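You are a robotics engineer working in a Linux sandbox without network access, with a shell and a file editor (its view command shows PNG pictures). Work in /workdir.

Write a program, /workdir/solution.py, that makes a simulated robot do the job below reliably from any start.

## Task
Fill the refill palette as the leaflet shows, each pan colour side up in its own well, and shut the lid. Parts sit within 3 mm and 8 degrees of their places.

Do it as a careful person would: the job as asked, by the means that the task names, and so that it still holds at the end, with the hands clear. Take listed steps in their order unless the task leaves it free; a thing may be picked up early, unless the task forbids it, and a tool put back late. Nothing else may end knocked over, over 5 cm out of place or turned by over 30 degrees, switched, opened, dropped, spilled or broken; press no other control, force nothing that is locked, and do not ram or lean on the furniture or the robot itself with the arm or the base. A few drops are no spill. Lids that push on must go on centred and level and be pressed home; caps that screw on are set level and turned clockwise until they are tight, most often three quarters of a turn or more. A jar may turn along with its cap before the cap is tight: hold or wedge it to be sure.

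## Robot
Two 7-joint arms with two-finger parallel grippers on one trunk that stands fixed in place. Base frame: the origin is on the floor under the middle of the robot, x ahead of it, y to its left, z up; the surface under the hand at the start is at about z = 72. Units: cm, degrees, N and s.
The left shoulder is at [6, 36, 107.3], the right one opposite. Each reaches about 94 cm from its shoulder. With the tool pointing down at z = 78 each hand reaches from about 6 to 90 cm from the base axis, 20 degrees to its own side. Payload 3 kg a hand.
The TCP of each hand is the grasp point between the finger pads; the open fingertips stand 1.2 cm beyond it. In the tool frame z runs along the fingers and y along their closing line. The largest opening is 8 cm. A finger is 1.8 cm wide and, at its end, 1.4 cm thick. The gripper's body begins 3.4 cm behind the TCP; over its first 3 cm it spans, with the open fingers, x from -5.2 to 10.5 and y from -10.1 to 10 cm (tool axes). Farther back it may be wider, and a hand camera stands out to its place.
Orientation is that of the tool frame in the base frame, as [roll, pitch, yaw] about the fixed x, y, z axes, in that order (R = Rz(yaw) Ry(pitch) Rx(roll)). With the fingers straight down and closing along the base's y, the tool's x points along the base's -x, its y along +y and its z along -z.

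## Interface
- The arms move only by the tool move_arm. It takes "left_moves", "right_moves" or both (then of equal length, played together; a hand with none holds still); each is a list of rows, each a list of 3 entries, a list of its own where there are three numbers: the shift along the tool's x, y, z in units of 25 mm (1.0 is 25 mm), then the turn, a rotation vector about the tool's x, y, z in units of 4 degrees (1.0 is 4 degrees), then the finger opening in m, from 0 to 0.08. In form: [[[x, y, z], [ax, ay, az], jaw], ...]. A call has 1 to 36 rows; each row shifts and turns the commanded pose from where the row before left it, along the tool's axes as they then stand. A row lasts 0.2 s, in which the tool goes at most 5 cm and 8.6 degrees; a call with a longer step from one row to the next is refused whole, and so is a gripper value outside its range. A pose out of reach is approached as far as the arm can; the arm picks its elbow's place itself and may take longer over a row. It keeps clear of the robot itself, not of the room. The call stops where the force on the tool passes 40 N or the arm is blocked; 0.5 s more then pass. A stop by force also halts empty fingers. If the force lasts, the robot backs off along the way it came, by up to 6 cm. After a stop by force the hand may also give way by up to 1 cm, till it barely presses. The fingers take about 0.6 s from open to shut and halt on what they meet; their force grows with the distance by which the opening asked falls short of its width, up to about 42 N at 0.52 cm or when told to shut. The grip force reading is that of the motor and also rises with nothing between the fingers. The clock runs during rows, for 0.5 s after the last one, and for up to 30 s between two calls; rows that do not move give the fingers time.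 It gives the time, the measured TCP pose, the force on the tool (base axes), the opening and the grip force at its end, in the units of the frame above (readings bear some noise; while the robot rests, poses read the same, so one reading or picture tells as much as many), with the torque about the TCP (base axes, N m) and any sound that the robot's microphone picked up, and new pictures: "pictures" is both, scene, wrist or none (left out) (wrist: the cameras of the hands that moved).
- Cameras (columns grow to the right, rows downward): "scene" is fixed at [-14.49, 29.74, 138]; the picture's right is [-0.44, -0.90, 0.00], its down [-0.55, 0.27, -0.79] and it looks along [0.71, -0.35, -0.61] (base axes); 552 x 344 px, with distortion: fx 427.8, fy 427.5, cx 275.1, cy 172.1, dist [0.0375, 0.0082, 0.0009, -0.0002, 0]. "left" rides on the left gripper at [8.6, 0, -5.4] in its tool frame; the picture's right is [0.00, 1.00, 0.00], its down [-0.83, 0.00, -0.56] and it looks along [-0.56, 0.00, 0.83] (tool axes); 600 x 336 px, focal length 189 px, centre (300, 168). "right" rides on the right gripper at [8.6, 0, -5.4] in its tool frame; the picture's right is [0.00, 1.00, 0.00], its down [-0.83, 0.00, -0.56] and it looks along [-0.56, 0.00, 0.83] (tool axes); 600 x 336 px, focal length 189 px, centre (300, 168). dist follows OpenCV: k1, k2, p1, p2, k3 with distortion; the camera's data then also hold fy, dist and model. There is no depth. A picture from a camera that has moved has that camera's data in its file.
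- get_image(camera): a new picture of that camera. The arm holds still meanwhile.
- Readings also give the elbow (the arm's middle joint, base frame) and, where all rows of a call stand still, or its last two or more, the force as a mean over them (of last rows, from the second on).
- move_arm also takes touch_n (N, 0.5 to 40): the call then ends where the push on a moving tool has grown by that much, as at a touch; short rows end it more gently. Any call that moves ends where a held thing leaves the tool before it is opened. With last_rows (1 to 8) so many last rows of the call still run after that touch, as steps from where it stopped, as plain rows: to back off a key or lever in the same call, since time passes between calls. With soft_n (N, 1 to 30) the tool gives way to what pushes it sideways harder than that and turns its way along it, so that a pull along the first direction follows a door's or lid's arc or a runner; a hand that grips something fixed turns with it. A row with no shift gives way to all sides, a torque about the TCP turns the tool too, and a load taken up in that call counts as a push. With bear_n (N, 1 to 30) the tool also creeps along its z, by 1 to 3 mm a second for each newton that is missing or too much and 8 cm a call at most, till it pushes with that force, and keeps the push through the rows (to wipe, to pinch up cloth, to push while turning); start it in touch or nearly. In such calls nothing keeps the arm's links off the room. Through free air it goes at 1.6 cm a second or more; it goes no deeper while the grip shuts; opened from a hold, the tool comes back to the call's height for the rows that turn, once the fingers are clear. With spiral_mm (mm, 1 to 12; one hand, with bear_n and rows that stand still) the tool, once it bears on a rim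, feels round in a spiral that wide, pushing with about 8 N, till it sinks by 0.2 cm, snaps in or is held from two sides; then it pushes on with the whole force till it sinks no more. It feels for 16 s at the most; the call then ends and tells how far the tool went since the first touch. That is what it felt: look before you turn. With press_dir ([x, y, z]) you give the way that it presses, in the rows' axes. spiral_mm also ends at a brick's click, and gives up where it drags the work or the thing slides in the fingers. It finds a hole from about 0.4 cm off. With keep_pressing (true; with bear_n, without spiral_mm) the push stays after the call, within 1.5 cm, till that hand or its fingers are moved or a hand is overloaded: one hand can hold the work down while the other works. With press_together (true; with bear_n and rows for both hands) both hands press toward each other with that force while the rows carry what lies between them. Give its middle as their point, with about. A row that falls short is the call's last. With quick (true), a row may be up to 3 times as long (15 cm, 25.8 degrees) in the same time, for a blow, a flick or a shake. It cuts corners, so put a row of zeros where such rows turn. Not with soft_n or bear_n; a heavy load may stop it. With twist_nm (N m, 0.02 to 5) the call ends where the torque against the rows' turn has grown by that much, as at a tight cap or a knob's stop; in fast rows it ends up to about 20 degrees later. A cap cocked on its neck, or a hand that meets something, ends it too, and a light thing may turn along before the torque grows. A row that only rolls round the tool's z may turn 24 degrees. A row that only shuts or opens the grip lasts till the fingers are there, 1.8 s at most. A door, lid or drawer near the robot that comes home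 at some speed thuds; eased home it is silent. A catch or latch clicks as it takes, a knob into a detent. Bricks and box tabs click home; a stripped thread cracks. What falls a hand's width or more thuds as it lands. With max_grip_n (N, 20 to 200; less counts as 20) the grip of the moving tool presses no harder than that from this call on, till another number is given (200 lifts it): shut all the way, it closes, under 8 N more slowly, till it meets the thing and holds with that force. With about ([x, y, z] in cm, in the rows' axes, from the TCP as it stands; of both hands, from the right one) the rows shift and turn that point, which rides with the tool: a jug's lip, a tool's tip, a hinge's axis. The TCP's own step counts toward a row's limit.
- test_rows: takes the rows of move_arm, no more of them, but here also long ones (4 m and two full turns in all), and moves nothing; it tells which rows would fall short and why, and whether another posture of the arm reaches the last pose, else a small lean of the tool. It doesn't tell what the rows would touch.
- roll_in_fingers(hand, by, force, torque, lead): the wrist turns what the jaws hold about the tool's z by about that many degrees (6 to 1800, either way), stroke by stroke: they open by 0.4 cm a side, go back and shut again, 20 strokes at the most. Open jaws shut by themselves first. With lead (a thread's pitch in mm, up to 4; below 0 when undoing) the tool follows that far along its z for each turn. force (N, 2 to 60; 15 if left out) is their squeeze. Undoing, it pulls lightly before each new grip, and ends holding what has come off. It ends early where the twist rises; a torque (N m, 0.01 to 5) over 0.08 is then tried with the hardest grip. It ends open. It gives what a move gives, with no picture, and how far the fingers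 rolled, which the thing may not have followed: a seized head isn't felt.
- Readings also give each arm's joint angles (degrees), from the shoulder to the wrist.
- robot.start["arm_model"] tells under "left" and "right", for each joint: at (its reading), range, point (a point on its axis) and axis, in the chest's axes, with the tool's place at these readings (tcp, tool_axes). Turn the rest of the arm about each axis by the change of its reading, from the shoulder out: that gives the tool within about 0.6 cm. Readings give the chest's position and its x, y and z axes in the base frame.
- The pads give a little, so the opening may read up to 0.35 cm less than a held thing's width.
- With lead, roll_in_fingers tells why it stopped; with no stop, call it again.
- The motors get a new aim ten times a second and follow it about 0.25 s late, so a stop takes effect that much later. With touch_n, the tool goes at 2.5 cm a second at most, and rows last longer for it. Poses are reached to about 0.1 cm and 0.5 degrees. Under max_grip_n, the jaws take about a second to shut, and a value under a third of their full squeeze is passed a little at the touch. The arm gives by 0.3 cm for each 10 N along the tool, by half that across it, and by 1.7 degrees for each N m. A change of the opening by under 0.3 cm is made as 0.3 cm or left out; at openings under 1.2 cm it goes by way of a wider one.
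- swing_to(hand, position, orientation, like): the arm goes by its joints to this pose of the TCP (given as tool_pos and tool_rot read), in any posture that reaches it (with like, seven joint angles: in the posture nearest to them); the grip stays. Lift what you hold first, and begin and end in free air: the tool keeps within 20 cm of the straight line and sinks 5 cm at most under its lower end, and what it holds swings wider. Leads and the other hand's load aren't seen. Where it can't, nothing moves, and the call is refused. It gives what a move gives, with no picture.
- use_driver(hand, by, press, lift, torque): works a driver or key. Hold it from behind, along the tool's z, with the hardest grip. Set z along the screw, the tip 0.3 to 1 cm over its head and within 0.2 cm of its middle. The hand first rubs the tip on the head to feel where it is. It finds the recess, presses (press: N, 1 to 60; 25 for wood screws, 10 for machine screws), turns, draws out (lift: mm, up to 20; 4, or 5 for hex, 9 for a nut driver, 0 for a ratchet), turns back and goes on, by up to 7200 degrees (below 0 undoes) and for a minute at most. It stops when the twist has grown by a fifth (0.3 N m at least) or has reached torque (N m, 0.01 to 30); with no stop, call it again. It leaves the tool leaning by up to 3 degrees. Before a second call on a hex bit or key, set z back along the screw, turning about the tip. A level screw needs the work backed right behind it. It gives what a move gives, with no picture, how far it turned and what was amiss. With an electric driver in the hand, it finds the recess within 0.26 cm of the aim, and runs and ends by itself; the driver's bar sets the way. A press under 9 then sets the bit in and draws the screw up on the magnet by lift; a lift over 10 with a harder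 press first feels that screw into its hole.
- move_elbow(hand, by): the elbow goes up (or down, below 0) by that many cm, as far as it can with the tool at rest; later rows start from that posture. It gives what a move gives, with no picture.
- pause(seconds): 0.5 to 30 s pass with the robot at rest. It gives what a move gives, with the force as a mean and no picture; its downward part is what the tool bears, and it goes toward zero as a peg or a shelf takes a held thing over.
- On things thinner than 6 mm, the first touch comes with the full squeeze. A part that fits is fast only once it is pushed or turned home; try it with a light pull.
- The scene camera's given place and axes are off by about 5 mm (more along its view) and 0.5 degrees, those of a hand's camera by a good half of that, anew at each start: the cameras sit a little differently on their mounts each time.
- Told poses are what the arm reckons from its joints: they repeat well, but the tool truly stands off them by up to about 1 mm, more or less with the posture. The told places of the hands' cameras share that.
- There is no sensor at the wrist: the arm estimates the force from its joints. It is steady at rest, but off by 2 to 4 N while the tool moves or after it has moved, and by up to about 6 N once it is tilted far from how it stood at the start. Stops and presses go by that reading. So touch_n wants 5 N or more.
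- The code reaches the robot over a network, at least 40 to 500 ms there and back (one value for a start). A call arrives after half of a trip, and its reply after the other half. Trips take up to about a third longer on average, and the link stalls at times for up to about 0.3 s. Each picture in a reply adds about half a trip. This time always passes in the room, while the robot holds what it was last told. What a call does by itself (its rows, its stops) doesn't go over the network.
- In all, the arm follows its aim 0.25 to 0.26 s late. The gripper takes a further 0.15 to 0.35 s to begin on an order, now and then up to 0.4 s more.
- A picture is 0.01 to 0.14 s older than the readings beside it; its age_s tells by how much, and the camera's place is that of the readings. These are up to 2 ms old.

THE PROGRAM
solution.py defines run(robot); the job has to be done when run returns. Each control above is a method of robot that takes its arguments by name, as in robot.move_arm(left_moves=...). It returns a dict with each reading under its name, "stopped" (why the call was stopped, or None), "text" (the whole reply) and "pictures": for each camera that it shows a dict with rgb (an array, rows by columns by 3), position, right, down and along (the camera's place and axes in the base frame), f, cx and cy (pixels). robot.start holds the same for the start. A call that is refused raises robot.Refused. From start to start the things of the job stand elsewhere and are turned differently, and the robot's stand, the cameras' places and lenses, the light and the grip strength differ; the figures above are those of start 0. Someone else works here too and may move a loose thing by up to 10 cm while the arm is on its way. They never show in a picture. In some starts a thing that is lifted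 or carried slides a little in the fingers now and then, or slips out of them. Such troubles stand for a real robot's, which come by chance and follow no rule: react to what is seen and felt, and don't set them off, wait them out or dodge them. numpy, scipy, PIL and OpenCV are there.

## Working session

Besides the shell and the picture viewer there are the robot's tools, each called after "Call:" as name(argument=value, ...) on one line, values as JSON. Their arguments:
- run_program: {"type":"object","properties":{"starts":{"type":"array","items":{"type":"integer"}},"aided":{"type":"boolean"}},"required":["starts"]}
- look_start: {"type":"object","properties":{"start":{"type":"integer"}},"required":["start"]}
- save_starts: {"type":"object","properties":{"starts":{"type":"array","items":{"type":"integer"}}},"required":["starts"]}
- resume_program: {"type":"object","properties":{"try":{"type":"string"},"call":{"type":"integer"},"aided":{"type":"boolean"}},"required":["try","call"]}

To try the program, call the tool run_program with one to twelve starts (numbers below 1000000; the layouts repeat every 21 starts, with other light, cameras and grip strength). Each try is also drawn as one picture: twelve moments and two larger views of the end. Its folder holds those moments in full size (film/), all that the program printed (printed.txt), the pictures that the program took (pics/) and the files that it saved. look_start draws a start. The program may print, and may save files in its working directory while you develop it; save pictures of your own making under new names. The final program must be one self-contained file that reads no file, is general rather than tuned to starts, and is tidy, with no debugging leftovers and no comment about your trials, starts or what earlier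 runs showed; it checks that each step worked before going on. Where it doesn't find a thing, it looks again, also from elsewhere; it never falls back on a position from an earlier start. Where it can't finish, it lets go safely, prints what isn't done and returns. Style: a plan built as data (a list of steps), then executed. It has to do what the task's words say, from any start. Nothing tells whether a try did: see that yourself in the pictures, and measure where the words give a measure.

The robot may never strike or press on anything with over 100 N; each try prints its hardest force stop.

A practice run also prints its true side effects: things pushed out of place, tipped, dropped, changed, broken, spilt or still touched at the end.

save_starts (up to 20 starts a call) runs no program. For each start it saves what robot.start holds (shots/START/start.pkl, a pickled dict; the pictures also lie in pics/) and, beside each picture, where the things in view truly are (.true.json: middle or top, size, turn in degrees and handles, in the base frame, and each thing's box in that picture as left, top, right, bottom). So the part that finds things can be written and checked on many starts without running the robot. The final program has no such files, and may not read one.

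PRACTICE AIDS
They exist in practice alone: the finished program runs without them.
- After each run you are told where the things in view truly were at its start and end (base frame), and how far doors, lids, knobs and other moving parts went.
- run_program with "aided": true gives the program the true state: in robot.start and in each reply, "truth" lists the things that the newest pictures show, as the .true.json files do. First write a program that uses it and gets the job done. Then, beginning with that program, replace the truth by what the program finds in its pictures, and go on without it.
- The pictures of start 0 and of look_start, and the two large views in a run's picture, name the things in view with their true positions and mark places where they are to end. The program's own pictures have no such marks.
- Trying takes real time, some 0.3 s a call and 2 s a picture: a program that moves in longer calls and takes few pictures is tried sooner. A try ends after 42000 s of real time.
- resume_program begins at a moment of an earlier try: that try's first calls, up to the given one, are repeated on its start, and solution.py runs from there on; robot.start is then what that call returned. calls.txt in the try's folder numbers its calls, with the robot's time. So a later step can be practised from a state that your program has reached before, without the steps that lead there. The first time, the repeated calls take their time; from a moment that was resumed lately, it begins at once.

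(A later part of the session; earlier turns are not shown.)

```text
truly, at the start (base frame, cm): refill palette middle [57.9, -6.0, 72.6], turned 180.0 degrees; white eyeshadow pan middle [86.0, -8.7, 72.5], turned -8.0 degrees; yellow eyeshadow pan middle [77.5, 1.0, 72.5], turned -57.0 degrees; orange eyeshadow pan middle [78.6, 16.5, 72.5], turned -120.0 degrees; red eyeshadow pan middle [50.3, 7.4, 72.5], turned -158.0 degrees; pink eyeshadow pan middle [76.6, -13.7, 72.5], turned 21.0 degrees; brown eyeshadow pan middle [72.6, -20.5, 72.5], turned 82.0 degrees; green eyeshadow pan middle [59.4, -22.8, 72.5], turned -128.0 degrees; teal eyeshadow pan middle [85.8, -1.0, 72.5], turned -170.0 degrees; blue eyeshadow pan middle [83.9, -21.7, 72.5], turned 16.0 degrees; purple eyeshadow pan middle [84.3, 11.9, 72.5], turned -88.0 degrees; grey eyeshadow pan middle [86.7, 4.3, 72.5], turned -58.0 degrees; black eyeshadow pan middle [72.8, 4.8, 72.5], turned 98.0 degrees; highlighter pan middle [34.5, -20.4, 72.5], turned 87.0 degrees; rose blush pan middle [66.9, 10.1, 72.5], turned 33.0 degrees; peach blush pan middle [58.6, 9.3, 72.5], turned 80.0 degrees
truly, at the end (base frame, cm): refill palette middle [57.9, -6.0, 72.6], turned 180.0 degrees; white eyeshadow pan middle [86.0, -8.7, 72.5], turned -8.0 degrees; yellow eyeshadow pan middle [77.5, 1.0, 72.5], turned -57.0 degrees; orange eyeshadow pan middle [78.6, 16.5, 72.5], turned -120.0 degrees; red eyeshadow pan middle [50.3, 7.4, 72.5], turned -158.0 degrees; pink eyeshadow pan middle [76.6, -13.7, 72.5], turned 21.0 degrees; brown eyeshadow pan middle [72.6, -20.5, 72.5], turned 82.0 degrees; green eyeshadow pan middle [59.4, -22.8, 72.5], turned -128.0 degrees; teal eyeshadow pan middle [85.8,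 -1.0, 72.5], turned -170.0 degrees; blue eyeshadow pan middle [83.9, -21.7, 72.5], turned 16.0 degrees; purple eyeshadow pan middle [84.3, 11.9, 72.5], turned -88.0 degrees; grey eyeshadow pan middle [86.7, 4.3, 72.5], turned -58.0 degrees; black eyeshadow pan middle [72.8, 4.8, 72.5], turned 98.0 degrees; highlighter pan middle [34.5, -20.4, 72.5], turned 87.0 degrees; rose blush pan middle [66.9, 10.1, 72.5], turned 33.0 degrees; peach blush pan middle [58.6, 9.3, 72.5], turned 80.0 degrees
[ 40.05  35.96 111.9 ] err [ 0.05 -0.04 -0.1 ] [-0.1 -0.  -0.1] None [6.5, -39.9, -5.5, 148.0, -3.6, 71.7, 3.3] F [0.6, -0.2, -0.7] w 8.0 0.1
right t 4.9 at [ 37.9  -33.01 111.94] err [-0.1  -0.01 -0.06] [0.1 0.1 0.1] None [7.5, -43.9, -1.8, 150.6, -1.2, 73.2, 6.4] F [0.4, -1.3, 0.1] w 8.0 0.2
left t 7.3 at [38.24 19.99 99.99] err [ 0.01 -0.01  0.01] [-0.1 -0.  -0. ] None [16.3, -16.4, 6.3, 145.1, 9.8, 70.2, 17.2] F [-0.5, 1.2, -0.4] w 8.0 0.1
left t 10.1 at [ 56.26  24.11 100.  ] err [0.03 0.11 0.02] [-0.1 -0.  -0. ] None [10.6, 10.3, 1.3, 113.5, 4.0, 75.8, 10.3] F [-0.8, -0.2, 0.5] w 8.0 0.0
left t 12.7 at [ 73.2   23.97 100.94] err [-0.09 -0.03  0.01] [ 0.08 -0.2   0.1 ] None [9.4, 35.5, 0.3, 74.3, 1.7, 82.3, 9.3] F [0.3, 0.7, 0.0] w 8.0 0.2
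left t 15.8 at [ 70.33  -2.05 100.85] err [ 0.04 -0.05 -0.08] [ 0.18 -0.1   0.1 ] None [26.9, 56.1, 5.2, 39.4, 1.6, 95.1, 30.2] F [0.2, 0.8, 0.0] w 8.0 0.1
left t 18.4 at [5.411e+01 5.000e-02 9.986e+01] err [-0.12  0.05 -0.12] [-0.23  0.7   0.09] None [26.0, 22.5, 8.6, 96.8, 7.9, 76.9, 31.7] F [0.8, 0.9, -1.6] w 8.0 0.1
left t 21.6 at [3.844e+01 1.000e-02 1.001e+02] err [0.21 0.01 0.12] [ 0.2 -0.4 -0. ] None [29.8, 2.4, 13.5, 124.6, 14.1, 68.8, 36.3] F [0.1, 0.3, 0.7] w 8.0 0.1
left t 24.5 at [60.13 -8.27 93.01] err [-0.06  0.02  0.03] [ 0.03 -0.   -0.09] None [32.9, 51.9, 12.1, 58.3, -10.5, 90.7, -1.2] F [-1.4, 0.5, 0.9] w 8.0 0.0
left t 28.5 at [61.06 -2.82 93.16] err [-0.04 -0.02 -0.03] [-0.27  0.    0.39] None [31.6, 31.2, 1.7, 95.1, 10.8, 56.0, 72.2] F [-0.1, -0.1, -0.9] w 8.0 0.0
left t 33.5 at [ 57.91 -10.51  93.12] err [ 0.01  0.02 -0.07] [-0.09 -0.3  -0.59] None [30.9, 40.0, 17.1, 81.0, -19.4, 69.0, -37.3] F [0.2, 2.0, -0.6] w 8.0 0.1
left t 38.1 at [ 37.69  37.97 111.77] err [-0.31 -0.03 -0.23] [-0.6  0.3  0.1] None [0.3, -44.7, -3.5, 151.3, -2.0, 73.0, -1.5] F [0.3, 0.6, 0.4] w 8.0 0.0
right t 41.0 at [ 50.   -15.15 108.16] err [ 0.   -0.15  0.16] [ 0.1  0.1 -0.1] None [13.2, -11.1, 11.6, 129.3, 2.6, 61.5, 23.4] F [0.0, -0.5, -0.3] w 8.0 0.2
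right t 43.2 at [61.13 -5.97 93.12] err [-0.    0.03  0.14] [-0.33  0.3   0.09] None [15.9, 33.4, 12.5, 90.4, 2.0, 74.6, 26.6] F [0.0, -0.9, 0.7] w 8.0 0.0
right t 46.0 at [61.12 -2.82 93.04] err [ 0.02 -0.02 -0.15] [ 0.42  0.1  -0.1 ] None [16.9, 31.5, 17.3, 94.8, -11.8, 65.3, -6.4] F [0.5, -1.0, 0.0] w 8.0 0.0
right t 50.5 at [60.2  -9.98 93.25] err [ 0.03 -0.06  0.06] [-0.08 -0.1  -0.1 ] None [19.2, 19.4, 4.6, 114.1, 11.4, 48.4, 75.9] F [0.5, -0.1, -0.3] w 8.0 0.0

start 9: the program ran to its end; ended at 50 s after 28 calls; force stops 0; side effects: none; picture: runs/006_start9/film.png
truly, at the start (base frame, cm): refill palette middle [51.6, 1.9, 72.6], turned 176.0 degrees; white eyeshadow pan middle [83.2, -3.3, 72.5], turned 174.0 degrees; yellow eyeshadow pan middle [52.6, 16.2, 72.5], turned -116.0 degrees; orange eyeshadow pan middle [80.5, 7.7, 72.5], turned 36.0 degrees; red eyeshadow pan middle [53.7, 21.6, 72.5], turned 40.0 degrees; pink eyeshadow pan middle [64.8, -15.2, 72.5], turned -131.0 degrees; brown eyeshadow pan middle [71.9, 19.4, 72.5], turned -14.0 degrees; green eyeshadow pan middle [70.6, -0.1, 72.5], turned 95.0 degrees; teal eyeshadow pan middle [70.5, -8.0, 72.5], turned 165.0 degrees; blue eyeshadow pan middle [74.9, 8.6, 72.5], turned -110.0 degrees; purple eyeshadow pan middle [88.6, 15.9, 72.5], turned 111.0 degrees; grey eyeshadow pan middle [59.9, 16.0, 72.5], turned 140.0 degrees; black eyeshadow pan middle [74.4, -16.0, 72.5], turned -69.0 degrees; highlighter pan middle [30.2, -6.7, 72.5], turned 179.0 degrees; rose blush pan middle [27.1, 2.0, 72.5], turned 7.0 degrees; peach blush pan middle [25.6, -13.4, 72.5], turned 77.0 degrees
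truly, at the end (base frame, cm): refill palette middle [51.6, 1.9, 72.6], turned 176.0 degrees; white eyeshadow pan middle [83.2, -3.3, 72.5], turned 174.0 degrees; yellow eyeshadow pan middle [52.6, 16.2, 72.5], turned -116.0 degrees; orange eyeshadow pan middle [80.5, 7.7, 72.5], turned 36.0 degrees; red eyeshadow pan middle [53.7, 21.6, 72.5], turned 40.0 degrees; pink eyeshadow pan middle [64.8, -15.2, 72.5], turned -131.0 degrees; brown eyeshadow pan middle [71.9, 19.4, 72.5], turned -14.0 degrees; green eyeshadow pan middle [70.6, -0.1, 72.5], turned 95.0 degrees; teal eyeshadow pan middle [70.5, -8.0, 72.5], turned 165.0 degrees; blue eyeshadow pan middle [74.9, 8.6, 72.5], turned -110.0 degrees; purple eyeshadow pan middle [88.6, 15.9, 72.5], turned 111.0 degrees; grey eyeshadow pan middle [59.9, 16.0, 72.5], turned 140.0 degrees; black eyeshadow pan middle [74.4, -16.0, 72.5], turned -69.0 degrees; highlighter pan middle [30.2, -6.7, 72.5], turned 179.0 degrees; rose blush pan middle [27.1, 2.0, 72.5], turned 7.0 degrees; peach blush pan middle [25.6, -13.4, 72.5], turned 77.0 degrees
4] err [-0.06  0.    0.04] [-0.2  0.2 -0. ] None [4.2, -40.1, -3.6, 148.1, -2.3, 71.8, 2.2] F [1.1, -0.9, -2.5] w 8.0 0.1
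right t 5.6 at [ 38.03 -32.98 111.98] err [ 0.03  0.02 -0.02] [-0.  0.  0.] None [3.7, -43.5, 1.4, 150.3, 1.0, 73.2, 4.5] F [-0.8, -0.8, 2.0] w 8.0 0.1
left t 7.7 at [38.19 19.97 99.95] err [-0.04 -0.03 -0.03] [ 0.07 -0.    0.09] None [13.8, -16.4, 8.8, 145.1, 10.3, 70.3, 16.8] F [-0.9, 1.7, -1.5] w 8.0 0.1
left t 10.1 at [56.29 23.98 99.96] err [ 0.06 -0.02 -0.02] [ 0.  -0.1  0. ] None [8.2, 10.5, 3.9, 113.3, 3.6, 75.9, 10.8] F [-0.2, -0.1, -0.5] w 8.0 0.1
left t 12.6 at [ 73.27  23.95 101.05] err [-0.02 -0.05  0.12] [ 0.16  0.   -0.29] None [7.8, 35.5, 2.5, 74.2, 0.4, 82.2, 9.7] F [-2.0, -0.9, -2.4] w 8.0 0.0
left t 15.6 at [ 70.36  -2.11 100.99] err [ 0.07 -0.11  0.06] [ 0.04  0.1  -0.2 ] None [26.2, 56.5, 6.9, 38.7, 0.2, 95.4, 30.4] F [-1.3, -1.1, -1.1] w 8.0 0.0
left t 18.1 at [ 5.422e+01 -3.000e-02  9.995e+01] err [-0.01 -0.03 -0.03] [-0.34  0.4   0.38] None [24.2, 22.9, 10.7, 96.3, 7.3, 77.2, 32.4] F [-0.6, -2.1, -0.8] w 8.0 0.0
left t 20.6 at [3.821e+01 5.000e-02 1.001e+02] err [-0.02  0.05  0.12] [-0.03 -0.4   0.09] None [27.7, 2.1, 15.6, 125.1, 14.4, 68.5, 36.3] F [-1.6, 1.4, -1.7] w 8.0 0.1
left t 23.2 at [53.94 -0.44 92.98] err [ 0.05 -0.05 -0.  ] [ 0.   -0.3  -0.28] None [26.2, 30.6, 14.0, 94.9, -9.2, 75.8, -1.8] F [0.4, -0.8, -1.6] w 8.0 0.0
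left t 27.1 at [54.79  5.14 93.21] err [-0.01  0.04  0.02] [-0.25  0.    0.3 ] None [26.3, 16.3, 4.0, 118.5, 11.6, 48.2, 67.5] F [1.0, -1.2, -1.1] w 8.0 0.0
left t 32.2 at [51.54 -2.63 93.14] err [-0.06  0.   -0.05] [ 0.37 -0.1  -0.39] None [24.0, 22.4, 19.7, 109.9, -18.0, 57.0, -36.8] F [-0.4, 0.9, -1.5] w 8.0 0.2
left t 36.8 at [ 37.92  37.92 112.03] err [-0.08 -0.08  0.03] [ 0.1 -0.   0. ] None [0.4, -44.0, -3.1, 150.5, -2.3, 73.5, -1.2] F [-0.3, -0.4, -1.2] w 8.0 0.0
right t 39.6 at [ 49.98 -15.17 108.11] err [-0.02 -0.17  0.11] [-0.  0.  0.] None [8.7, -11.3, 15.9, 129.3, 3.5, 61.6, 22.7] F [0.0, 0.0, -1.1] w 8.0 0.1
right t 42.0 at [54.78  1.95 92.99] err [-0.05  0.05  0.01] [ 0.    0.1  -0.28] None [17.5, 31.7, 20.4, 95.3, 1.2, 70.8, 36.2] F [1.0, -1.2, -0.8] w 8.0 0.1
right t 44.6 at [54.9   5.11 93.14] err [ 0.1   0.01 -0.05] [ 0.17 -0.1   0.2 ] None [19.6, 32.0, 24.4, 95.6, -14.4, 65.8, 3.8] F [0.2, 0.7, -0.1] w 8.0 0.0
right t 49.6 at [53.85 -2.01 93.1 ] err [-0.02  0.01 -0.09] [ 0.18 -0.    0.1 ] None [21.7, 16.9, 12.1, 119.1, 9.3, 44.1, 86.5] F [-0.1, -0.2, 1.3] w 8.0 0.0

start 10: the program ran to its end; ended at 46 s after 28 calls; force stops 0; side effects: none; picture: runs/006_start10/film.png
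truly, at the start (base frame, cm): refill palette middle [53.1, -10.8, 72.6], turned 81.0 degrees; white eyeshadow pan middle [84.5, -0.4, 72.5], turned -3.0 degrees; yellow eyeshadow pan middle [77.5, 0.7, 72.5], turned -55.0 degrees; orange eyeshadow pan middle [52.7, 10.6, 72.5], turned 67.0 degrees; red eyeshadow pan middle [82.2, -13.0, 72.5], turned 79.0 degrees; pink eyeshadow pan middle [86.9, -22.7, 72.5], turned -44.0 degrees; brown eyeshadow pan middle [67.2, -14.6, 72.5], turned 123.0 degrees; green eyeshadow pan middle [68.3, -3.0, 72.5], turned -157.0 degrees; teal eyeshadow pan middle [86.9, 4.5, 72.5], turned -71.0 degrees; blue eyeshadow pan middle [75.0, -10.4, 72.5], turned 111.0 degrees; purple eyeshadow pan middle [82.1, 13.9, 72.5], turned -144.0 degrees; grey eyeshadow pan middle [61.6, 12.1, 72.5], turned -13.0 degrees; black eyeshadow pan middle [78.8, -22.6, 72.5], turned 95.0 degrees; highlighter pan middle [37.4, -4.7, 72.5], turned 76.0 degrees; rose blush pan middle [30.1, 3.5, 72.5], turned -73.0 degrees; peach blush pan middle [30.2, -7.4, 72.5], turned 13.0 degrees
truly, at the end (base frame, cm): refill palette middle [53.1, -10.8, 72.6], turned 81.0 degrees; white eyeshadow pan middle [84.5, -0.4, 72.5], turned -3.0 degrees; yellow eyeshadow pan middle [77.5, 0.7, 72.5], turned -55.0 degrees; orange eyeshadow pan middle [52.7, 10.6, 72.5], turned 67.0 degrees; red eyeshadow pan middle [82.2, -13.0, 72.5], turned 79.0 degrees; pink eyeshadow pan middle [86.9, -22.7, 72.5], turned -44.0 degrees; brown eyeshadow pan middle [67.2, -14.6, 72.5], turned 123.0 degrees; green eyeshadow pan middle [68.3, -3.0, 72.5], turned -157.0 degrees; teal eyeshadow pan middle [86.9, 4.5, 72.5], turned -71.0 degrees; blue eyeshadow pan middle [75.0, -10.4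, 72.5], turned 111.0 degrees; purple eyeshadow pan middle [82.1, 13.9, 72.5], turned -144.0 degrees; grey eyeshadow pan middle [61.6, 12.1, 72.5], turned -13.0 degrees; black eyeshadow pan middle [78.8, -22.6, 72.5], turned 95.0 degrees; highlighter pan middle [37.4, -4.7, 72.5], turned 76.0 degrees; rose blush pan middle [30.1, 3.5, 72.5], turned -73.0 degrees; peach blush pan middle [30.2, -7.4, 72.5], turned 13.0 degrees
] err [-0.02 -0.01 -0.01] [-0.2  0.2 -0.1] None [10.0, -40.4, -8.5, 148.1, -5.6, 71.9, 5.2] F [0.8, -1.3, 2.4] w 8.01 0.3
right t 4.8 at [ 37.99 -32.94 111.99] err [-0.01  0.06 -0.01] [-0.  0.  0.] None [2.2, -43.6, 2.7, 150.3, 2.0, 73.3, 3.6] F [0.3, 2.4, -0.1] w 8.01 0.1
left t 7.5 at [ 38.27  20.05 100.16] err [0.04 0.05 0.18] [0.03 0.3  0.19] None [20.0, -16.7, 2.6, 145.2, 8.6, 70.0, 18.3] F [3.0, -1.1, 1.1] w 8.01 0.0
left t 10.2 at [56.2  23.93 99.83] err [-0.03 -0.07 -0.15] [-0.27 -0.2  -0.09] None [14.3, 10.5, -2.4, 113.5, 4.9, 75.8, 9.8] F [0.6, 0.0, 2.4] w 8.01 0.1
left t 12.1 at [ 73.29  23.92 100.9 ] err [ 0.   -0.08 -0.03] [ 0.12 -0.4  -0.1 ] None [11.8, 36.0, -3.0, 73.5, 3.6, 82.8, 8.2] F [0.5, 1.1, 1.8] w 8.01 0.1
left t 14.5 at [ 70.24  -1.92 100.83] err [-0.05  0.08 -0.1 ] [0.18 0.5  0.1 ] None [28.0, 54.3, 2.3, 42.5, 3.6, 93.4, 29.5] F [1.6, 0.0, 2.5] w 8.01 0.2
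left t 17.2 at [ 5.438e+01 -3.000e-02  9.999e+01] err [ 0.15 -0.03  0.01] [-0.1   0.1  -0.28] None [31.1, 23.1, 2.5, 95.4, 10.2, 78.4, 29.8] F [0.2, 0.0, 2.0] w 8.01 0.0
left t 19.1 at [3.8190e+01 5.0000e-02 1.0006e+02] err [-0.04  0.05  0.08] [ 0.17  0.   -0.19] None [35.9, 1.9, 7.6, 125.4, 14.3, 68.3, 36.2] F [3.2, 0.8, 2.0] w 8.01 0.0
left t 22.2 at [ 55.38 -13.01  92.97] err [-0.01  0.08 -0.01] [-0.3   0.1   0.28] None [39.3, 50.4, 9.3, 60.6, -6.3, 89.5, 2.9] F [2.0, 1.3, 2.3] w 8.01 0.0
left t 25.7 at [56.35 -7.63 93.27] err [ 0.05 -0.03  0.08] [ 0.28 -0.1   0.1 ] None [40.1, 29.6, -1.6, 97.6, 13.3, 54.9, 75.9] F [1.2, -0.2, 0.8] w 8.01 0.1
left t 30.0 at [ 53.04 -15.29  93.14] err [-0.06  0.04 -0.05] [-0.05 -0.1  -0.3 ] None [38.2, 39.7, 14.5, 80.9, -16.8, 69.2, -32.9] F [0.6, 0.5, 0.7] w 8.01 0.1
left t 34.9 at [ 37.75  38.   111.89] err [-0.25  0.   -0.11] [-0.1  0.1  0.4] None [5.6, -44.7, -7.6, 150.9, -5.5, 73.5, 2.1] F [2.0, -0.4, 0.6] w 8.01 0.2
right t 37.5 at [ 49.93 -15.2  108.02] err [-0.07 -0.2   0.02] [-0.  -0.  -0.1] None [6.9, -11.4, 17.6, 129.5, 3.9, 61.5, 22.4] F [0.3, 1.7, -1.6] w 8.01 0.0
right t 39.9 at [ 56.32 -10.68  92.98] err [-0.01  0.12 -0.  ] [ 0.13 -0.    0.19] None [8.3, 23.1, 17.5, 107.6, 1.9, 68.3, 24.4] F [-0.4, 0.9, 1.0] w 8.01 0.0
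right t 42.3 at [56.29 -7.62 93.24] err [-0.01 -0.02  0.05] [ 0.02 -0.4  -0.1 ] None [9.6, 21.1, 22.1, 111.4, -11.9, 59.6, -6.9] F [0.4, 0.8, -0.5] w 8.01 0.0
right t 46.1 at [ 55.36 -14.72  93.17] err [-0.01  0.   -0.02] [0.17 0.1  0.2 ] None [10.2, 10.2, 11.1, 127.9, 11.4, 43.9, 72.7] F [0.4, 2.2, 1.2] w 8.01 0.1
```

```bash
cd /workdir; sed -i "s/^        print(h,'t'.*$/        pass/" solution.py
```

```text
(no output)
```

Call:
run_program(starts=[1,11,12,13,14,15,16,17,18,19], aided=true)

```text
start 1: the program ran to its end; ended at 39 s after 28 calls; force stops 0; side effects: none; picture: runs/007_start1/film.png
truly, at the start (base frame, cm): refill palette middle [53.9, 0.7, 72.6], turned 177.0 degrees; white eyeshadow pan middle [65.9, 13.7, 72.5], turned -92.0 degrees; yellow eyeshadow pan middle [59.8, 18.9, 72.5], turned 79.0 degrees; orange eyeshadow pan middle [52.8, -14.4, 72.5], turned 39.0 degrees; red eyeshadow pan middle [53.9, 20.1, 72.5], turned 129.0 degrees; pink eyeshadow pan middle [58.3, -18.4, 72.5], turned 157.0 degrees; brown eyeshadow pan middle [47.5, 13.5, 72.5], turned -113.0 degrees; green eyeshadow pan middle [80.1, -16.7, 72.5], turned 46.0 degrees; teal eyeshadow pan middle [89.5, 11.4, 72.5], turned -123.0 degrees; blue eyeshadow pan middle [80.6, 5.4, 72.5], turned 129.0 degrees; purple eyeshadow pan middle [74.6, -13.2, 72.5], turned 92.0 degrees; grey eyeshadow pan middle [75.9, -5.0, 72.5], turned 97.0 degrees; black eyeshadow pan middle [77.4, 0.3, 72.5], turned 170.0 degrees; highlighter pan middle [34.0, 19.7, 72.5], turned -110.0 degrees; rose blush pan middle [40.6, 16.5, 72.5], turned 83.0 degrees; peach blush pan middle [32.7, -1.4, 72.5], turned -157.0 degrees
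truly, at the end (base frame, cm): refill palette middle [53.9, 0.7, 72.6], turned 177.0 degrees; white eyeshadow pan middle [65.9, 13.7, 72.5], turned -92.0 degrees; yellow eyeshadow pan middle [59.8, 18.9, 72.5], turned 79.0 degrees; orange eyeshadow pan middle [52.8, -14.4, 72.5], turned 39.0 degrees; red eyeshadow pan middle [53.9, 20.1, 72.5], turned 129.0 degrees; pink eyeshadow pan middle [58.3, -18.4, 72.5], turned 157.0 degrees; brown eyeshadow pan middle [47.5, 13.5, 72.5], turned -113.0 degrees; green eyeshadow pan middle [80.1, -16.7, 72.5], turned 46.0 degrees; teal eyeshadow pan middle [89.5, 11.4, 72.5], turned -123.0 degrees; blue eyeshadow pan middle [80.6, 5.4, 72.5], turned 129.0 degrees; purple eyeshadow pan middle [74.6, -13.2, 72.5], turned 92.0 degrees; grey eyeshadow pan middle [75.9, -5.0, 72.5], turned 97.0 degrees; black eyeshadow pan middle [77.4, 0.3, 72.5], turned 170.0 degrees; highlighter pan middle [34.0, 19.7, 72.5], turned -110.0 degrees; rose blush pan middle [40.6, 16.5, 72.5], turned 83.0 degrees; peach blush pan middle [32.7, -1.4, 72.5], turned -157.0 degrees

start 11: the program ran to its end; ended at 40 s after 28 calls; force stops 0; side effects: none; picture: runs/007_start11/film.png
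truly, at the start (base frame, cm): refill palette middle [50.5, 1.2, 72.6], turned -180.0 degrees; white eyeshadow pan middle [73.2, -5.0, 72.5], turned -26.0 degrees; yellow eyeshadow pan middle [81.2, 20.4, 72.5], turned -13.0 degrees; orange eyeshadow pan middle [71.3, 19.3, 72.5], turned -27.0 degrees; red eyeshadow pan middle [79.7, -9.8, 72.5], turned 156.0 degrees; pink eyeshadow pan middle [80.5, -1.5, 72.5], turned -23.0 degrees; brown eyeshadow pan middle [87.2, 10.9, 72.5], turned 141.0 degrees; green eyeshadow pan middle [71.2, 9.1, 72.5], turned -137.0 degrees; teal eyeshadow pan middle [76.5, -16.6, 72.5], turned 89.0 degrees; blue eyeshadow pan middle [55.1, -11.4, 72.5], turned 159.0 degrees; purple eyeshadow pan middle [68.5, -9.8, 72.5], turned 86.0 degrees; grey eyeshadow pan middle [56.0, 13.7, 72.5], turned -15.0 degrees; black eyeshadow pan middle [56.5, -16.5, 72.5], turned 137.0 degrees; highlighter pan middle [35.2, 12.4, 72.5], turned -9.0 degrees; rose blush pan middle [32.5, 19.3, 72.5], turned -83.0 degrees; peach blush pan middle [26.2, -0.1, 72.5], turned -170.0 degrees
truly, at the end (base frame, cm): refill palette middle [50.5, 1.2, 72.6], turned -180.0 degrees; white eyeshadow pan middle [73.2, -5.0, 72.5], turned -26.0 degrees; yellow eyeshadow pan middle [81.2, 20.4, 72.5], turned -13.0 degrees; orange eyeshadow pan middle [71.3, 19.3, 72.5], turned -27.0 degrees; red eyeshadow pan middle [79.7, -9.8, 72.5], turned 156.0 degrees; pink eyeshadow pan middle [80.5, -1.5, 72.5], turned -23.0 degrees; brown eyeshadow pan middle [87.2, 10.9, 72.5], turned 141.0 degrees; green eyeshadow pan middle [71.2, 9.1, 72.5], turned -137.0 degrees; teal eyeshadow pan middle [76.5, -16.6, 72.5], turned 89.0 degrees; blue eyeshadow pan middle [55.1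, -11.4, 72.5], turned 159.0 degrees; purple eyeshadow pan middle [68.5, -9.8, 72.5], turned 86.0 degrees; grey eyeshadow pan middle [56.0, 13.7, 72.5], turned -15.0 degrees; black eyeshadow pan middle [56.5, -16.5, 72.5], turned 137.0 degrees; highlighter pan middle [35.2, 12.4, 72.5], turned -9.0 degrees; rose blush pan middle [32.5, 19.3, 72.5], turned -83.0 degrees; peach blush pan middle [26.2, -0.1, 72.5], turned -170.0 degrees

start 12: the program ran to its end; ended at 44 s after 28 calls; force stops 0; side effects: none; picture: runs/007_start12/film.png
truly, at the start (base frame, cm): refill palette middle [49.6, -2.8, 72.6], turned -170.0 degrees; white eyeshadow pan middle [60.6, 20.9, 72.5], turned -146.0 degrees; yellow eyeshadow pan middle [65.0, 13.0, 72.5], turned 86.0 degrees; orange eyeshadow pan middle [77.7, -3.7, 72.5], turned 33.0 degrees; red eyeshadow pan middle [54.0, 14.1, 72.5], turned -92.0 degrees; pink eyeshadow pan middle [57.0, -18.0, 72.5], turned 73.0 degrees; brown eyeshadow pan middle [79.2, 6.4, 72.5], turned -40.0 degrees; green eyeshadow pan middle [87.9, 7.6, 72.5], turned -66.0 degrees; teal eyeshadow pan middle [72.8, 19.5, 72.5], turned 116.0 degrees; blue eyeshadow pan middle [69.9, 3.8, 72.5], turned 26.0 degrees; purple eyeshadow pan middle [66.5, -17.4, 72.5], turned -37.0 degrees; grey eyeshadow pan middle [74.5, 12.8, 72.5], turned 150.0 degrees; black eyeshadow pan middle [76.5, 1.4, 72.5], turned -92.0 degrees; highlighter pan middle [24.5, 4.5, 72.5], turned -104.0 degrees; rose blush pan middle [27.4, -3.1, 72.5], turned 46.0 degrees; peach blush pan middle [45.7, 11.1, 72.5], turned 172.0 degrees
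truly, at the end (base frame, cm): refill palette middle [49.6, -2.8, 72.6], turned -170.0 degrees; white eyeshadow pan middle [60.6, 20.9, 72.5], turned -146.0 degrees; yellow eyeshadow pan middle [65.0, 13.0, 72.5], turned 86.0 degrees; orange eyeshadow pan middle [77.7, -3.7, 72.5], turned 33.0 degrees; red eyeshadow pan middle [54.0, 14.1, 72.5], turned -92.0 degrees; pink eyeshadow pan middle [57.0, -18.0, 72.5], turned 73.0 degrees; brown eyeshadow pan middle [79.2, 6.4, 72.5], turned -40.0 degrees; green eyeshadow pan middle [87.9, 7.6, 72.5], turned -66.0 degrees; teal eyeshadow pan middle [72.8, 19.5, 72.5], turned 116.0 degrees; blue eyeshadow pan middle [69.9, 3.8, 72.5], turned 26.0 degrees; purple eyeshadow pan middle [66.5, -17.4, 72.5], turned -37.0 degrees; grey eyeshadow pan middle [74.5, 12.8, 72.5], turned 150.0 degrees; black eyeshadow pan middle [76.5, 1.4, 72.5], turned -92.0 degrees; highlighter pan middle [24.5, 4.5, 72.5], turned -104.0 degrees; rose blush pan middle [27.4, -3.1, 72.5], turned 46.0 degrees; peach blush pan middle [45.7, 11.1, 72.5], turned 172.0 degrees

start 13: the program ran to its end; ended at 42 s after 28 calls; force stops 0; side effects: none; picture: runs/007_start13/film.png
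truly, at the start (base frame, cm): refill palette middle [51.6, -6.6, 72.6], turned -178.0 degrees; white eyeshadow pan middle [50.1, 5.4, 72.5], turned 148.0 degrees; yellow eyeshadow pan middle [48.0, -21.6, 72.5], turned 106.0 degrees; orange eyeshadow pan middle [73.6, 3.5, 72.5], turned 85.0 degrees; red eyeshadow pan middle [76.0, -11.8, 72.5], turned 154.0 degrees; pink eyeshadow pan middle [63.2, 6.9, 72.5], turned -152.0 degrees; brown eyeshadow pan middle [81.8, -7.2, 72.5], turned -34.0 degrees; green eyeshadow pan middle [68.4, -2.4, 72.5], turned -112.0 degrees; teal eyeshadow pan middle [74.7, 13.1, 72.5], turned -131.0 degrees; blue eyeshadow pan middle [65.4, -17.9, 72.5], turned -172.0 degrees; purple eyeshadow pan middle [82.0, 10.3, 72.5], turned -145.0 degrees; grey eyeshadow pan middle [47.2, 10.4, 72.5], turned 109.0 degrees; black eyeshadow pan middle [70.2, -15.6, 72.5], turned 83.0 degrees; highlighter pan middle [32.8, -25.4, 72.5], turned -48.0 degrees; rose blush pan middle [40.0, 10.4, 72.5], turned 20.0 degrees; peach blush pan middle [31.1, -9.2, 72.5], turned -91.0 degrees
truly, at the end (base frame, cm): refill palette middle [51.6, -6.6, 72.6], turned -178.0 degrees; white eyeshadow pan middle [50.1, 5.4, 72.5], turned 148.0 degrees; yellow eyeshadow pan middle [48.0, -21.6, 72.5], turned 106.0 degrees; orange eyeshadow pan middle [73.6, 3.5, 72.5], turned 85.0 degrees; red eyeshadow pan middle [76.0, -11.8, 72.5], turned 154.0 degrees; pink eyeshadow pan middle [63.2, 6.9, 72.5], turned -152.0 degrees; brown eyeshadow pan middle [81.8, -7.2, 72.5], turned -34.0 degrees; green eyeshadow pan middle [68.4, -2.4, 72.5], turned -112.0 degrees; teal eyeshadow pan middle [74.7, 13.1, 72.5], turned -131.0 degrees; blue eyeshadow pan middle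 [65.4, -17.9, 72.5], turned -172.0 degrees; purple eyeshadow pan middle [82.0, 10.3, 72.5], turned -145.0 degrees; grey eyeshadow pan middle [47.2, 10.4, 72.5], turned 109.0 degrees; black eyeshadow pan middle [70.2, -15.6, 72.5], turned 83.0 degrees; highlighter pan middle [32.8, -25.4, 72.5], turned -48.0 degrees; rose blush pan middle [40.0, 10.4, 72.5], turned 20.0 degrees; peach blush pan middle [31.1, -9.2, 72.5], turned -91.0 degrees

start 14: the program ran to its end; ended at 49 s after 28 calls; force stops 0; side effects: none; picture: runs/007_start14/film.png
truly, at the start (base frame, cm): refill palette middle [62.9, 6.4, 72.6], turned -130.0 degrees; white eyeshadow pan middle [73.2, -6.6, 72.5], turned 170.0 degrees; yellow eyeshadow pan middle [72.2, 28.9, 72.5], turned 139.0 degrees; orange eyeshadow pan middle [62.1, -12.2, 72.5], turned 74.0 degrees; red eyeshadow pan middle [83.3, 33.5, 72.5], turned 180.0 degrees; pink eyeshadow pan middle [88.4, 16.3, 72.5], turned -115.0 degrees; brown eyeshadow pan middle [63.2, 29.2, 72.5], turned 31.0 degrees; green eyeshadow pan middle [67.7, 31.4, 72.5], turned -151.0 degrees; teal eyeshadow pan middle [87.1, 44.5, 72.5], turned -61.0 degrees; blue eyeshadow pan middle [77.2, -2.9, 72.5], turned 131.0 degrees; purple eyeshadow pan middle [54.5, 16.4, 72.5], turned 64.0 degrees; grey eyeshadow pan middle [82.7, 3.7, 72.5], turned 163.0 degrees; black eyeshadow pan middle [81.7, 22.7, 72.5], turned -47.0 degrees; highlighter pan middle [35.4, 4.4, 72.5], turned 83.0 degrees; rose blush pan middle [57.8, -21.2, 72.5], turned 38.0 degrees; peach blush pan middle [48.6, -10.8, 72.5], turned -90.0 degrees
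truly, at the end (base frame, cm): refill palette middle [62.9, 6.4, 72.6], turned -130.0 degrees; white eyeshadow pan middle [73.2, -6.6, 72.5], turned 170.0 degrees; yellow eyeshadow pan middle [72.2, 28.9, 72.5], turned 139.0 degrees; orange eyeshadow pan middle [62.1, -12.2, 72.5], turned 74.0 degrees; red eyeshadow pan middle [83.3, 33.5, 72.5], turned 180.0 degrees; pink eyeshadow pan middle [88.4, 16.3, 72.5], turned -115.0 degrees; brown eyeshadow pan middle [63.2, 29.2, 72.5], turned 31.0 degrees; green eyeshadow pan middle [67.7, 31.4, 72.5], turned -151.0 degrees; teal eyeshadow pan middle [87.1, 44.5, 72.5], turned -61.0 degrees; blue eyeshadow pan middle [77.2, -2.9, 72.5], turned 131.0 degrees; purple eyeshadow pan middle [54.5, 16.4, 72.5], turned 64.0 degrees; grey eyeshadow pan middle [82.7, 3.7, 72.5], turned 163.0 degrees; black eyeshadow pan middle [81.7, 22.7, 72.5], turned -47.0 degrees; highlighter pan middle [35.4, 4.4, 72.5], turned 83.0 degrees; rose blush pan middle [57.8, -21.2, 72.5], turned 38.0 degrees; peach blush pan middle [48.6, -10.8, 72.5], turned -90.0 degrees

start 15: the program ran to its end; ended at 42 s after 28 calls; force stops 0; side effects: none; picture: runs/007_start15/film.png
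truly, at the start (base frame, cm): refill palette middle [47.0, -2.1, 72.6], turned -170.0 degrees; white eyeshadow pan middle [72.1, 4.3, 72.5], turned 8.0 degrees; yellow eyeshadow pan middle [61.9, 15.2, 72.5], turned 100.0 degrees; orange eyeshadow pan middle [48.1, -18.5, 72.5], turned -103.0 degrees; red eyeshadow pan middle [70.3, -17.0, 72.5], turned -76.0 degrees; pink eyeshadow pan middle [64.8, -16.9, 72.5], turned -62.0 degrees; brown eyeshadow pan middle [65.9, 6.1, 72.5], turned 173.0 degrees; green eyeshadow pan middle [75.4, -3.0, 72.5], turned 156.0 degrees; teal eyeshadow pan middle [76.9, -17.5, 72.5], turned 105.0 degrees; blue eyeshadow pan middle [65.3, -8.7, 72.5], turned -66.0 degrees; purple eyeshadow pan middle [80.2, -11.1, 72.5], turned 63.0 degrees; grey eyeshadow pan middle [82.1, 8.1, 72.5], turned -136.0 degrees; black eyeshadow pan middle [59.0, -17.4, 72.5], turned 120.0 degrees; highlighter pan middle [28.2, 4.6, 72.5], turned -19.0 degrees; rose blush pan middle [28.8, -9.0, 72.5], turned 78.0 degrees; peach blush pan middle [37.2, 14.4, 72.5], turned 36.0 degrees
truly, at the end (base frame, cm): refill palette middle [47.0, -2.1, 72.6], turned -170.0 degrees; white eyeshadow pan middle [72.1, 4.3, 72.5], turned 8.0 degrees; yellow eyeshadow pan middle [61.9, 15.2, 72.5], turned 100.0 degrees; orange eyeshadow pan middle [48.1, -18.5, 72.5], turned -103.0 degrees; red eyeshadow pan middle [70.3, -17.0, 72.5], turned -76.0 degrees; pink eyeshadow pan middle [64.8, -16.9, 72.5], turned -62.0 degrees; brown eyeshadow pan middle [65.9, 6.1, 72.5], turned 173.0 degrees; green eyeshadow pan middle [75.4, -3.0, 72.5], turned 156.0 degrees; teal eyeshadow pan middle [76.9, -17.5, 72.5], turned 105.0 degrees; blue eyeshadow pan middle [65.3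, -8.7, 72.5], turned -66.0 degrees; purple eyeshadow pan middle [80.2, -11.1, 72.5], turned 63.0 degrees; grey eyeshadow pan middle [82.1, 8.1, 72.5], turned -136.0 degrees; black eyeshadow pan middle [59.0, -17.4, 72.5], turned 120.0 degrees; highlighter pan middle [28.2, 4.6, 72.5], turned -19.0 degrees; rose blush pan middle [28.8, -9.0, 72.5], turned 78.0 degrees; peach blush pan middle [37.2, 14.4, 72.5], turned 36.0 degrees

start 16: the program ran to its end; ended at 53 s after 28 calls; force stops 0; side effects: none; picture: runs/007_start16/film.png
truly, at the start (base frame, cm): refill palette middle [47.8, -2.7, 72.6], turned 178.0 degrees; white eyeshadow pan middle [63.7, 11.8, 72.5], turned 39.0 degrees; yellow eyeshadow pan middle [71.2, 13.8, 72.5], turned -122.0 degrees; orange eyeshadow pan middle [67.8, 4.6, 72.5], turned -159.0 degrees; red eyeshadow pan middle [66.7, -1.6, 72.5], turned -101.0 degrees; pink eyeshadow pan middle [77.6, 9.8, 72.5], turned 18.0 degrees; brown eyeshadow pan middle [83.1, -19.1, 72.5], turned 19.0 degrees; green eyeshadow pan middle [76.8, -17.5, 72.5], turned -16.0 degrees; teal eyeshadow pan middle [78.0, 20.3, 72.5], turned -64.0 degrees; blue eyeshadow pan middle [73.3, -12.0, 72.5], turned -125.0 degrees; purple eyeshadow pan middle [80.4, 4.5, 72.5], turned 9.0 degrees; grey eyeshadow pan middle [75.7, -3.0, 72.5], turned -115.0 degrees; black eyeshadow pan middle [86.4, 17.6, 72.5], turned -121.0 degrees; highlighter pan middle [51.3, -17.6, 72.5], turned -143.0 degrees; rose blush pan middle [56.9, 17.7, 72.5], turned -51.0 degrees; peach blush pan middle [36.5, -19.3, 72.5], turned 21.0 degrees
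truly, at the end (base frame, cm): refill palette middle [47.8, -2.7, 72.6], turned 178.0 degrees; white eyeshadow pan middle [63.7, 11.8, 72.5], turned 39.0 degrees; yellow eyeshadow pan middle [71.2, 13.8, 72.5], turned -122.0 degrees; orange eyeshadow pan middle [67.8, 4.6, 72.5], turned -159.0 degrees; red eyeshadow pan middle [66.7, -1.6, 72.5], turned -101.0 degrees; pink eyeshadow pan middle [77.6, 9.8, 72.5], turned 18.0 degrees; brown eyeshadow pan middle [83.1, -19.1, 72.5], turned 19.0 degrees; green eyeshadow pan middle [76.8, -17.5, 72.5], turned -16.0 degrees; teal eyeshadow pan middle [78.0, 20.3, 72.5], turned -64.0 degrees; blue eyeshadow pan middle [73.3, -12.0, 72.5], turned -125.0 degrees; purple eyeshadow pan middle [80.4, 4.5, 72.5], turned 9.0 degrees; grey eyeshadow pan middle [75.7, -3.0, 72.5], turned -115.0 degrees; black eyeshadow pan middle [86.4, 17.6, 72.5], turned -121.0 degrees; highlighter pan middle [51.3, -17.6, 72.5], turned -143.0 degrees; rose blush pan middle [56.9, 17.7, 72.5], turned -51.0 degrees; peach blush pan middle [36.5, -19.3, 72.5], turned 21.0 degrees

start 17: the program ran to its end; ended at 41 s after 28 calls; force stops 0; side effects: none; picture: runs/007_start17/film.png
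truly, at the start (base frame, cm): refill palette middle [48.7, -0.5, 72.6], turned -174.0 degrees; white eyeshadow pan middle [77.5, -17.9, 72.5], turned 163.0 degrees; yellow eyeshadow pan middle [67.6, -7.0, 72.5], turned -175.0 degrees; orange eyeshadow pan middle [83.0, -10.7, 72.5], turned 55.0 degrees; red eyeshadow pan middle [80.3, 11.6, 72.5], turned -48.0 degrees; pink eyeshadow pan middle [74.0, 14.7, 72.5], turned -130.0 degrees; brown eyeshadow pan middle [65.5, 8.7, 72.5], turned -24.0 degrees; green eyeshadow pan middle [52.2, 14.3, 72.5], turned 74.0 degrees; teal eyeshadow pan middle [90.1, 13.7, 72.5], turned -104.0 degrees; blue eyeshadow pan middle [46.0, 14.2, 72.5], turned 49.0 degrees; purple eyeshadow pan middle [66.6, 15.7, 72.5], turned 126.0 degrees; grey eyeshadow pan middle [61.6, -14.7, 72.5], turned -100.0 degrees; black eyeshadow pan middle [72.7, 1.3, 72.5], turned -160.0 degrees; highlighter pan middle [27.1, 8.3, 72.5], turned 169.0 degrees; rose blush pan middle [41.1, -16.4, 72.5], turned 7.0 degrees; peach blush pan middle [28.4, -4.4, 72.5], turned -132.0 degrees
truly, at the end (base frame, cm): refill palette middle [48.7, -0.5, 72.6], turned -174.0 degrees; white eyeshadow pan middle [77.5, -17.9, 72.5], turned 163.0 degrees; yellow eyeshadow pan middle [67.6, -7.0, 72.5], turned -175.0 degrees; orange eyeshadow pan middle [83.0, -10.7, 72.5], turned 55.0 degrees; red eyeshadow pan middle [80.3, 11.6, 72.5], turned -48.0 degrees; pink eyeshadow pan middle [74.0, 14.7, 72.5], turned -130.0 degrees; brown eyeshadow pan middle [65.5, 8.7, 72.5], turned -24.0 degrees; green eyeshadow pan middle [52.2, 14.3, 72.5], turned 74.0 degrees; teal eyeshadow pan middle [90.1, 13.7, 72.5], turned -104.0 degrees; blue eyeshadow pan middle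 [46.0, 14.2, 72.5], turned 49.0 degrees; purple eyeshadow pan middle [66.6, 15.7, 72.5], turned 126.0 degrees; grey eyeshadow pan middle [61.6, -14.7, 72.5], turned -100.0 degrees; black eyeshadow pan middle [72.7, 1.3, 72.5], turned -160.0 degrees; highlighter pan middle [27.1, 8.3, 72.5], turned 169.0 degrees; rose blush pan middle [41.1, -16.4, 72.5], turned 7.0 degrees; peach blush pan middle [28.4, -4.4, 72.5], turned -132.0 degrees

start 18: the program ran to its end; ended at 48 s after 28 calls; force stops 0; side effects: none; picture: runs/007_start18/film.png
truly, at the start (base frame, cm): refill palette middle [53.3, -8.5, 72.6], turned 177.0 degrees; white eyeshadow pan middle [79.7, 7.2, 72.5], turned -32.0 degrees; yellow eyeshadow pan middle [82.9, 14.9, 72.5], turned -131.0 degrees; orange eyeshadow pan middle [70.5, 10.7, 72.5], turned -93.0 degrees; red eyeshadow pan middle [83.1, -1.2, 72.5], turned 19.0 degrees; pink eyeshadow pan middle [58.7, 18.9, 72.5], turned 99.0 degrees; brown eyeshadow pan middle [62.5, 9.0, 72.5], turned 103.0 degrees; green eyeshadow pan middle [61.0, 14.0, 72.5], turned 156.0 degrees; teal eyeshadow pan middle [72.6, 5.0, 72.5], turned -180.0 degrees; blue eyeshadow pan middle [75.5, -17.4, 72.5], turned -95.0 degrees; purple eyeshadow pan middle [53.0, 14.5, 72.5], turned -82.0 degrees; grey eyeshadow pan middle [85.2, 9.3, 72.5], turned 80.0 degrees; black eyeshadow pan middle [67.2, 16.2, 72.5], turned 157.0 degrees; highlighter pan middle [52.5, 8.2, 72.5], turned 138.0 degrees; rose blush pan middle [34.5, -0.3, 72.5], turned -66.0 degrees; peach blush pan middle [25.0, 0.4, 72.5], turned 113.0 degrees
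truly, at the end (base frame, cm): refill palette middle [53.3, -8.5, 72.6], turned 177.0 degrees; white eyeshadow pan middle [79.7, 7.2, 72.5], turned -32.0 degrees; yellow eyeshadow pan middle [82.9, 14.9, 72.5], turned -131.0 degrees; orange eyeshadow pan middle [70.5, 10.7, 72.5], turned -93.0 degrees; red eyeshadow pan middle [83.1, -1.2, 72.5], turned 19.0 degrees; pink eyeshadow pan middle [58.7, 18.9, 72.5], turned 99.0 degrees; brown eyeshadow pan middle [62.5, 9.0, 72.5], turned 103.0 degrees; green eyeshadow pan middle [61.0, 14.0, 72.5], turned 156.0 degrees; teal eyeshadow pan middle [72.6, 5.0, 72.5], turned -180.0 degrees; blue eyeshadow pan middle [75.5, -17.4, 72.5], turned -95.0 degrees; purple eyeshadow pan middle [53.0, 14.5, 72.5], turned -82.0 degrees; grey eyeshadow pan middle [85.2, 9.3, 72.5], turned 80.0 degrees; black eyeshadow pan middle [67.2, 16.2, 72.5], turned 157.0 degrees; highlighter pan middle [52.5, 8.2, 72.5], turned 138.0 degrees; rose blush pan middle [34.5, -0.3, 72.5], turned -66.0 degrees; peach blush pan middle [25.0, 0.4, 72.5], turned 113.0 degrees

start 19: the program ran to its end; ended at 50 s after 28 calls; force stops 0; side effects: none; picture: runs/007_start19/film.png
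truly, at the start (base frame, cm): refill palette middle [57.0, -0.9, 72.6], turned 77.0 degrees; white eyeshadow pan middle [72.6, -6.7, 72.5], turned -150.0 degrees; yellow eyeshadow pan middle [80.5, 1.4, 72.5], turned -67.0 degrees; orange eyeshadow pan middle [78.8, -14.1, 72.5], turned -97.0 degrees; red eyeshadow pan middle [79.6, -6.1, 72.5], turned -67.0 degrees; pink eyeshadow pan middle [56.1, -21.2, 72.5], turned 163.0 degrees; brown eyeshadow pan middle [79.1, 8.8, 72.5], turned -85.0 degrees; green eyeshadow pan middle [83.8, -13.8, 72.5], turned -164.0 degrees; teal eyeshadow pan middle [72.3, 3.6, 72.5], turned 134.0 degrees; blue eyeshadow pan middle [77.6, 13.7, 72.5], turned 89.0 degrees; purple eyeshadow pan middle [68.3, -21.9, 72.5], turned 15.0 degrees; grey eyeshadow pan middle [79.3, -19.8, 72.5], turned -117.0 degrees; black eyeshadow pan middle [72.6, 14.9, 72.5], turned -37.0 degrees; highlighter pan middle [42.3, -8.8, 72.5], turned 10.0 degrees; rose blush pan middle [34.6, -5.6, 72.5], turned -151.0 degrees; peach blush pan middle [31.7, -14.8, 72.5], turned -145.0 degrees
truly, at the end (base frame, cm): refill palette middle [57.0, -0.9, 72.6], turned 77.0 degrees; white eyeshadow pan middle [72.6, -6.7, 72.5], turned -150.0 degrees; yellow eyeshadow pan middle [80.5, 1.4, 72.5], turned -67.0 degrees; orange eyeshadow pan middle [78.8, -14.1, 72.5], turned -97.0 degrees; red eyeshadow pan middle [79.6, -6.1, 72.5], turned -67.0 degrees; pink eyeshadow pan middle [56.1, -21.2, 72.5], turned 163.0 degrees; brown eyeshadow pan middle [79.1, 8.8, 72.5], turned -85.0 degrees; green eyeshadow pan middle [83.8, -13.8, 72.5], turned -164.0 degrees; teal eyeshadow pan middle [72.3, 3.6, 72.5], turned 134.0 degrees; blue eyeshadow pan middle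 [77.6, 13.7, 72.5], turned 89.0 degrees; purple eyeshadow pan middle [68.3, -21.9, 72.5], turned 15.0 degrees; grey eyeshadow pan middle [79.3, -19.8, 72.5], turned -117.0 degrees; black eyeshadow pan middle [72.6, 14.9, 72.5], turned -37.0 degrees; highlighter pan middle [42.3, -8.8, 72.5], turned 10.0 degrees; rose blush pan middle [34.6, -5.6, 72.5], turned -151.0 degrees; peach blush pan middle [31.7, -14.8, 72.5], turned -145.0 degrees
```

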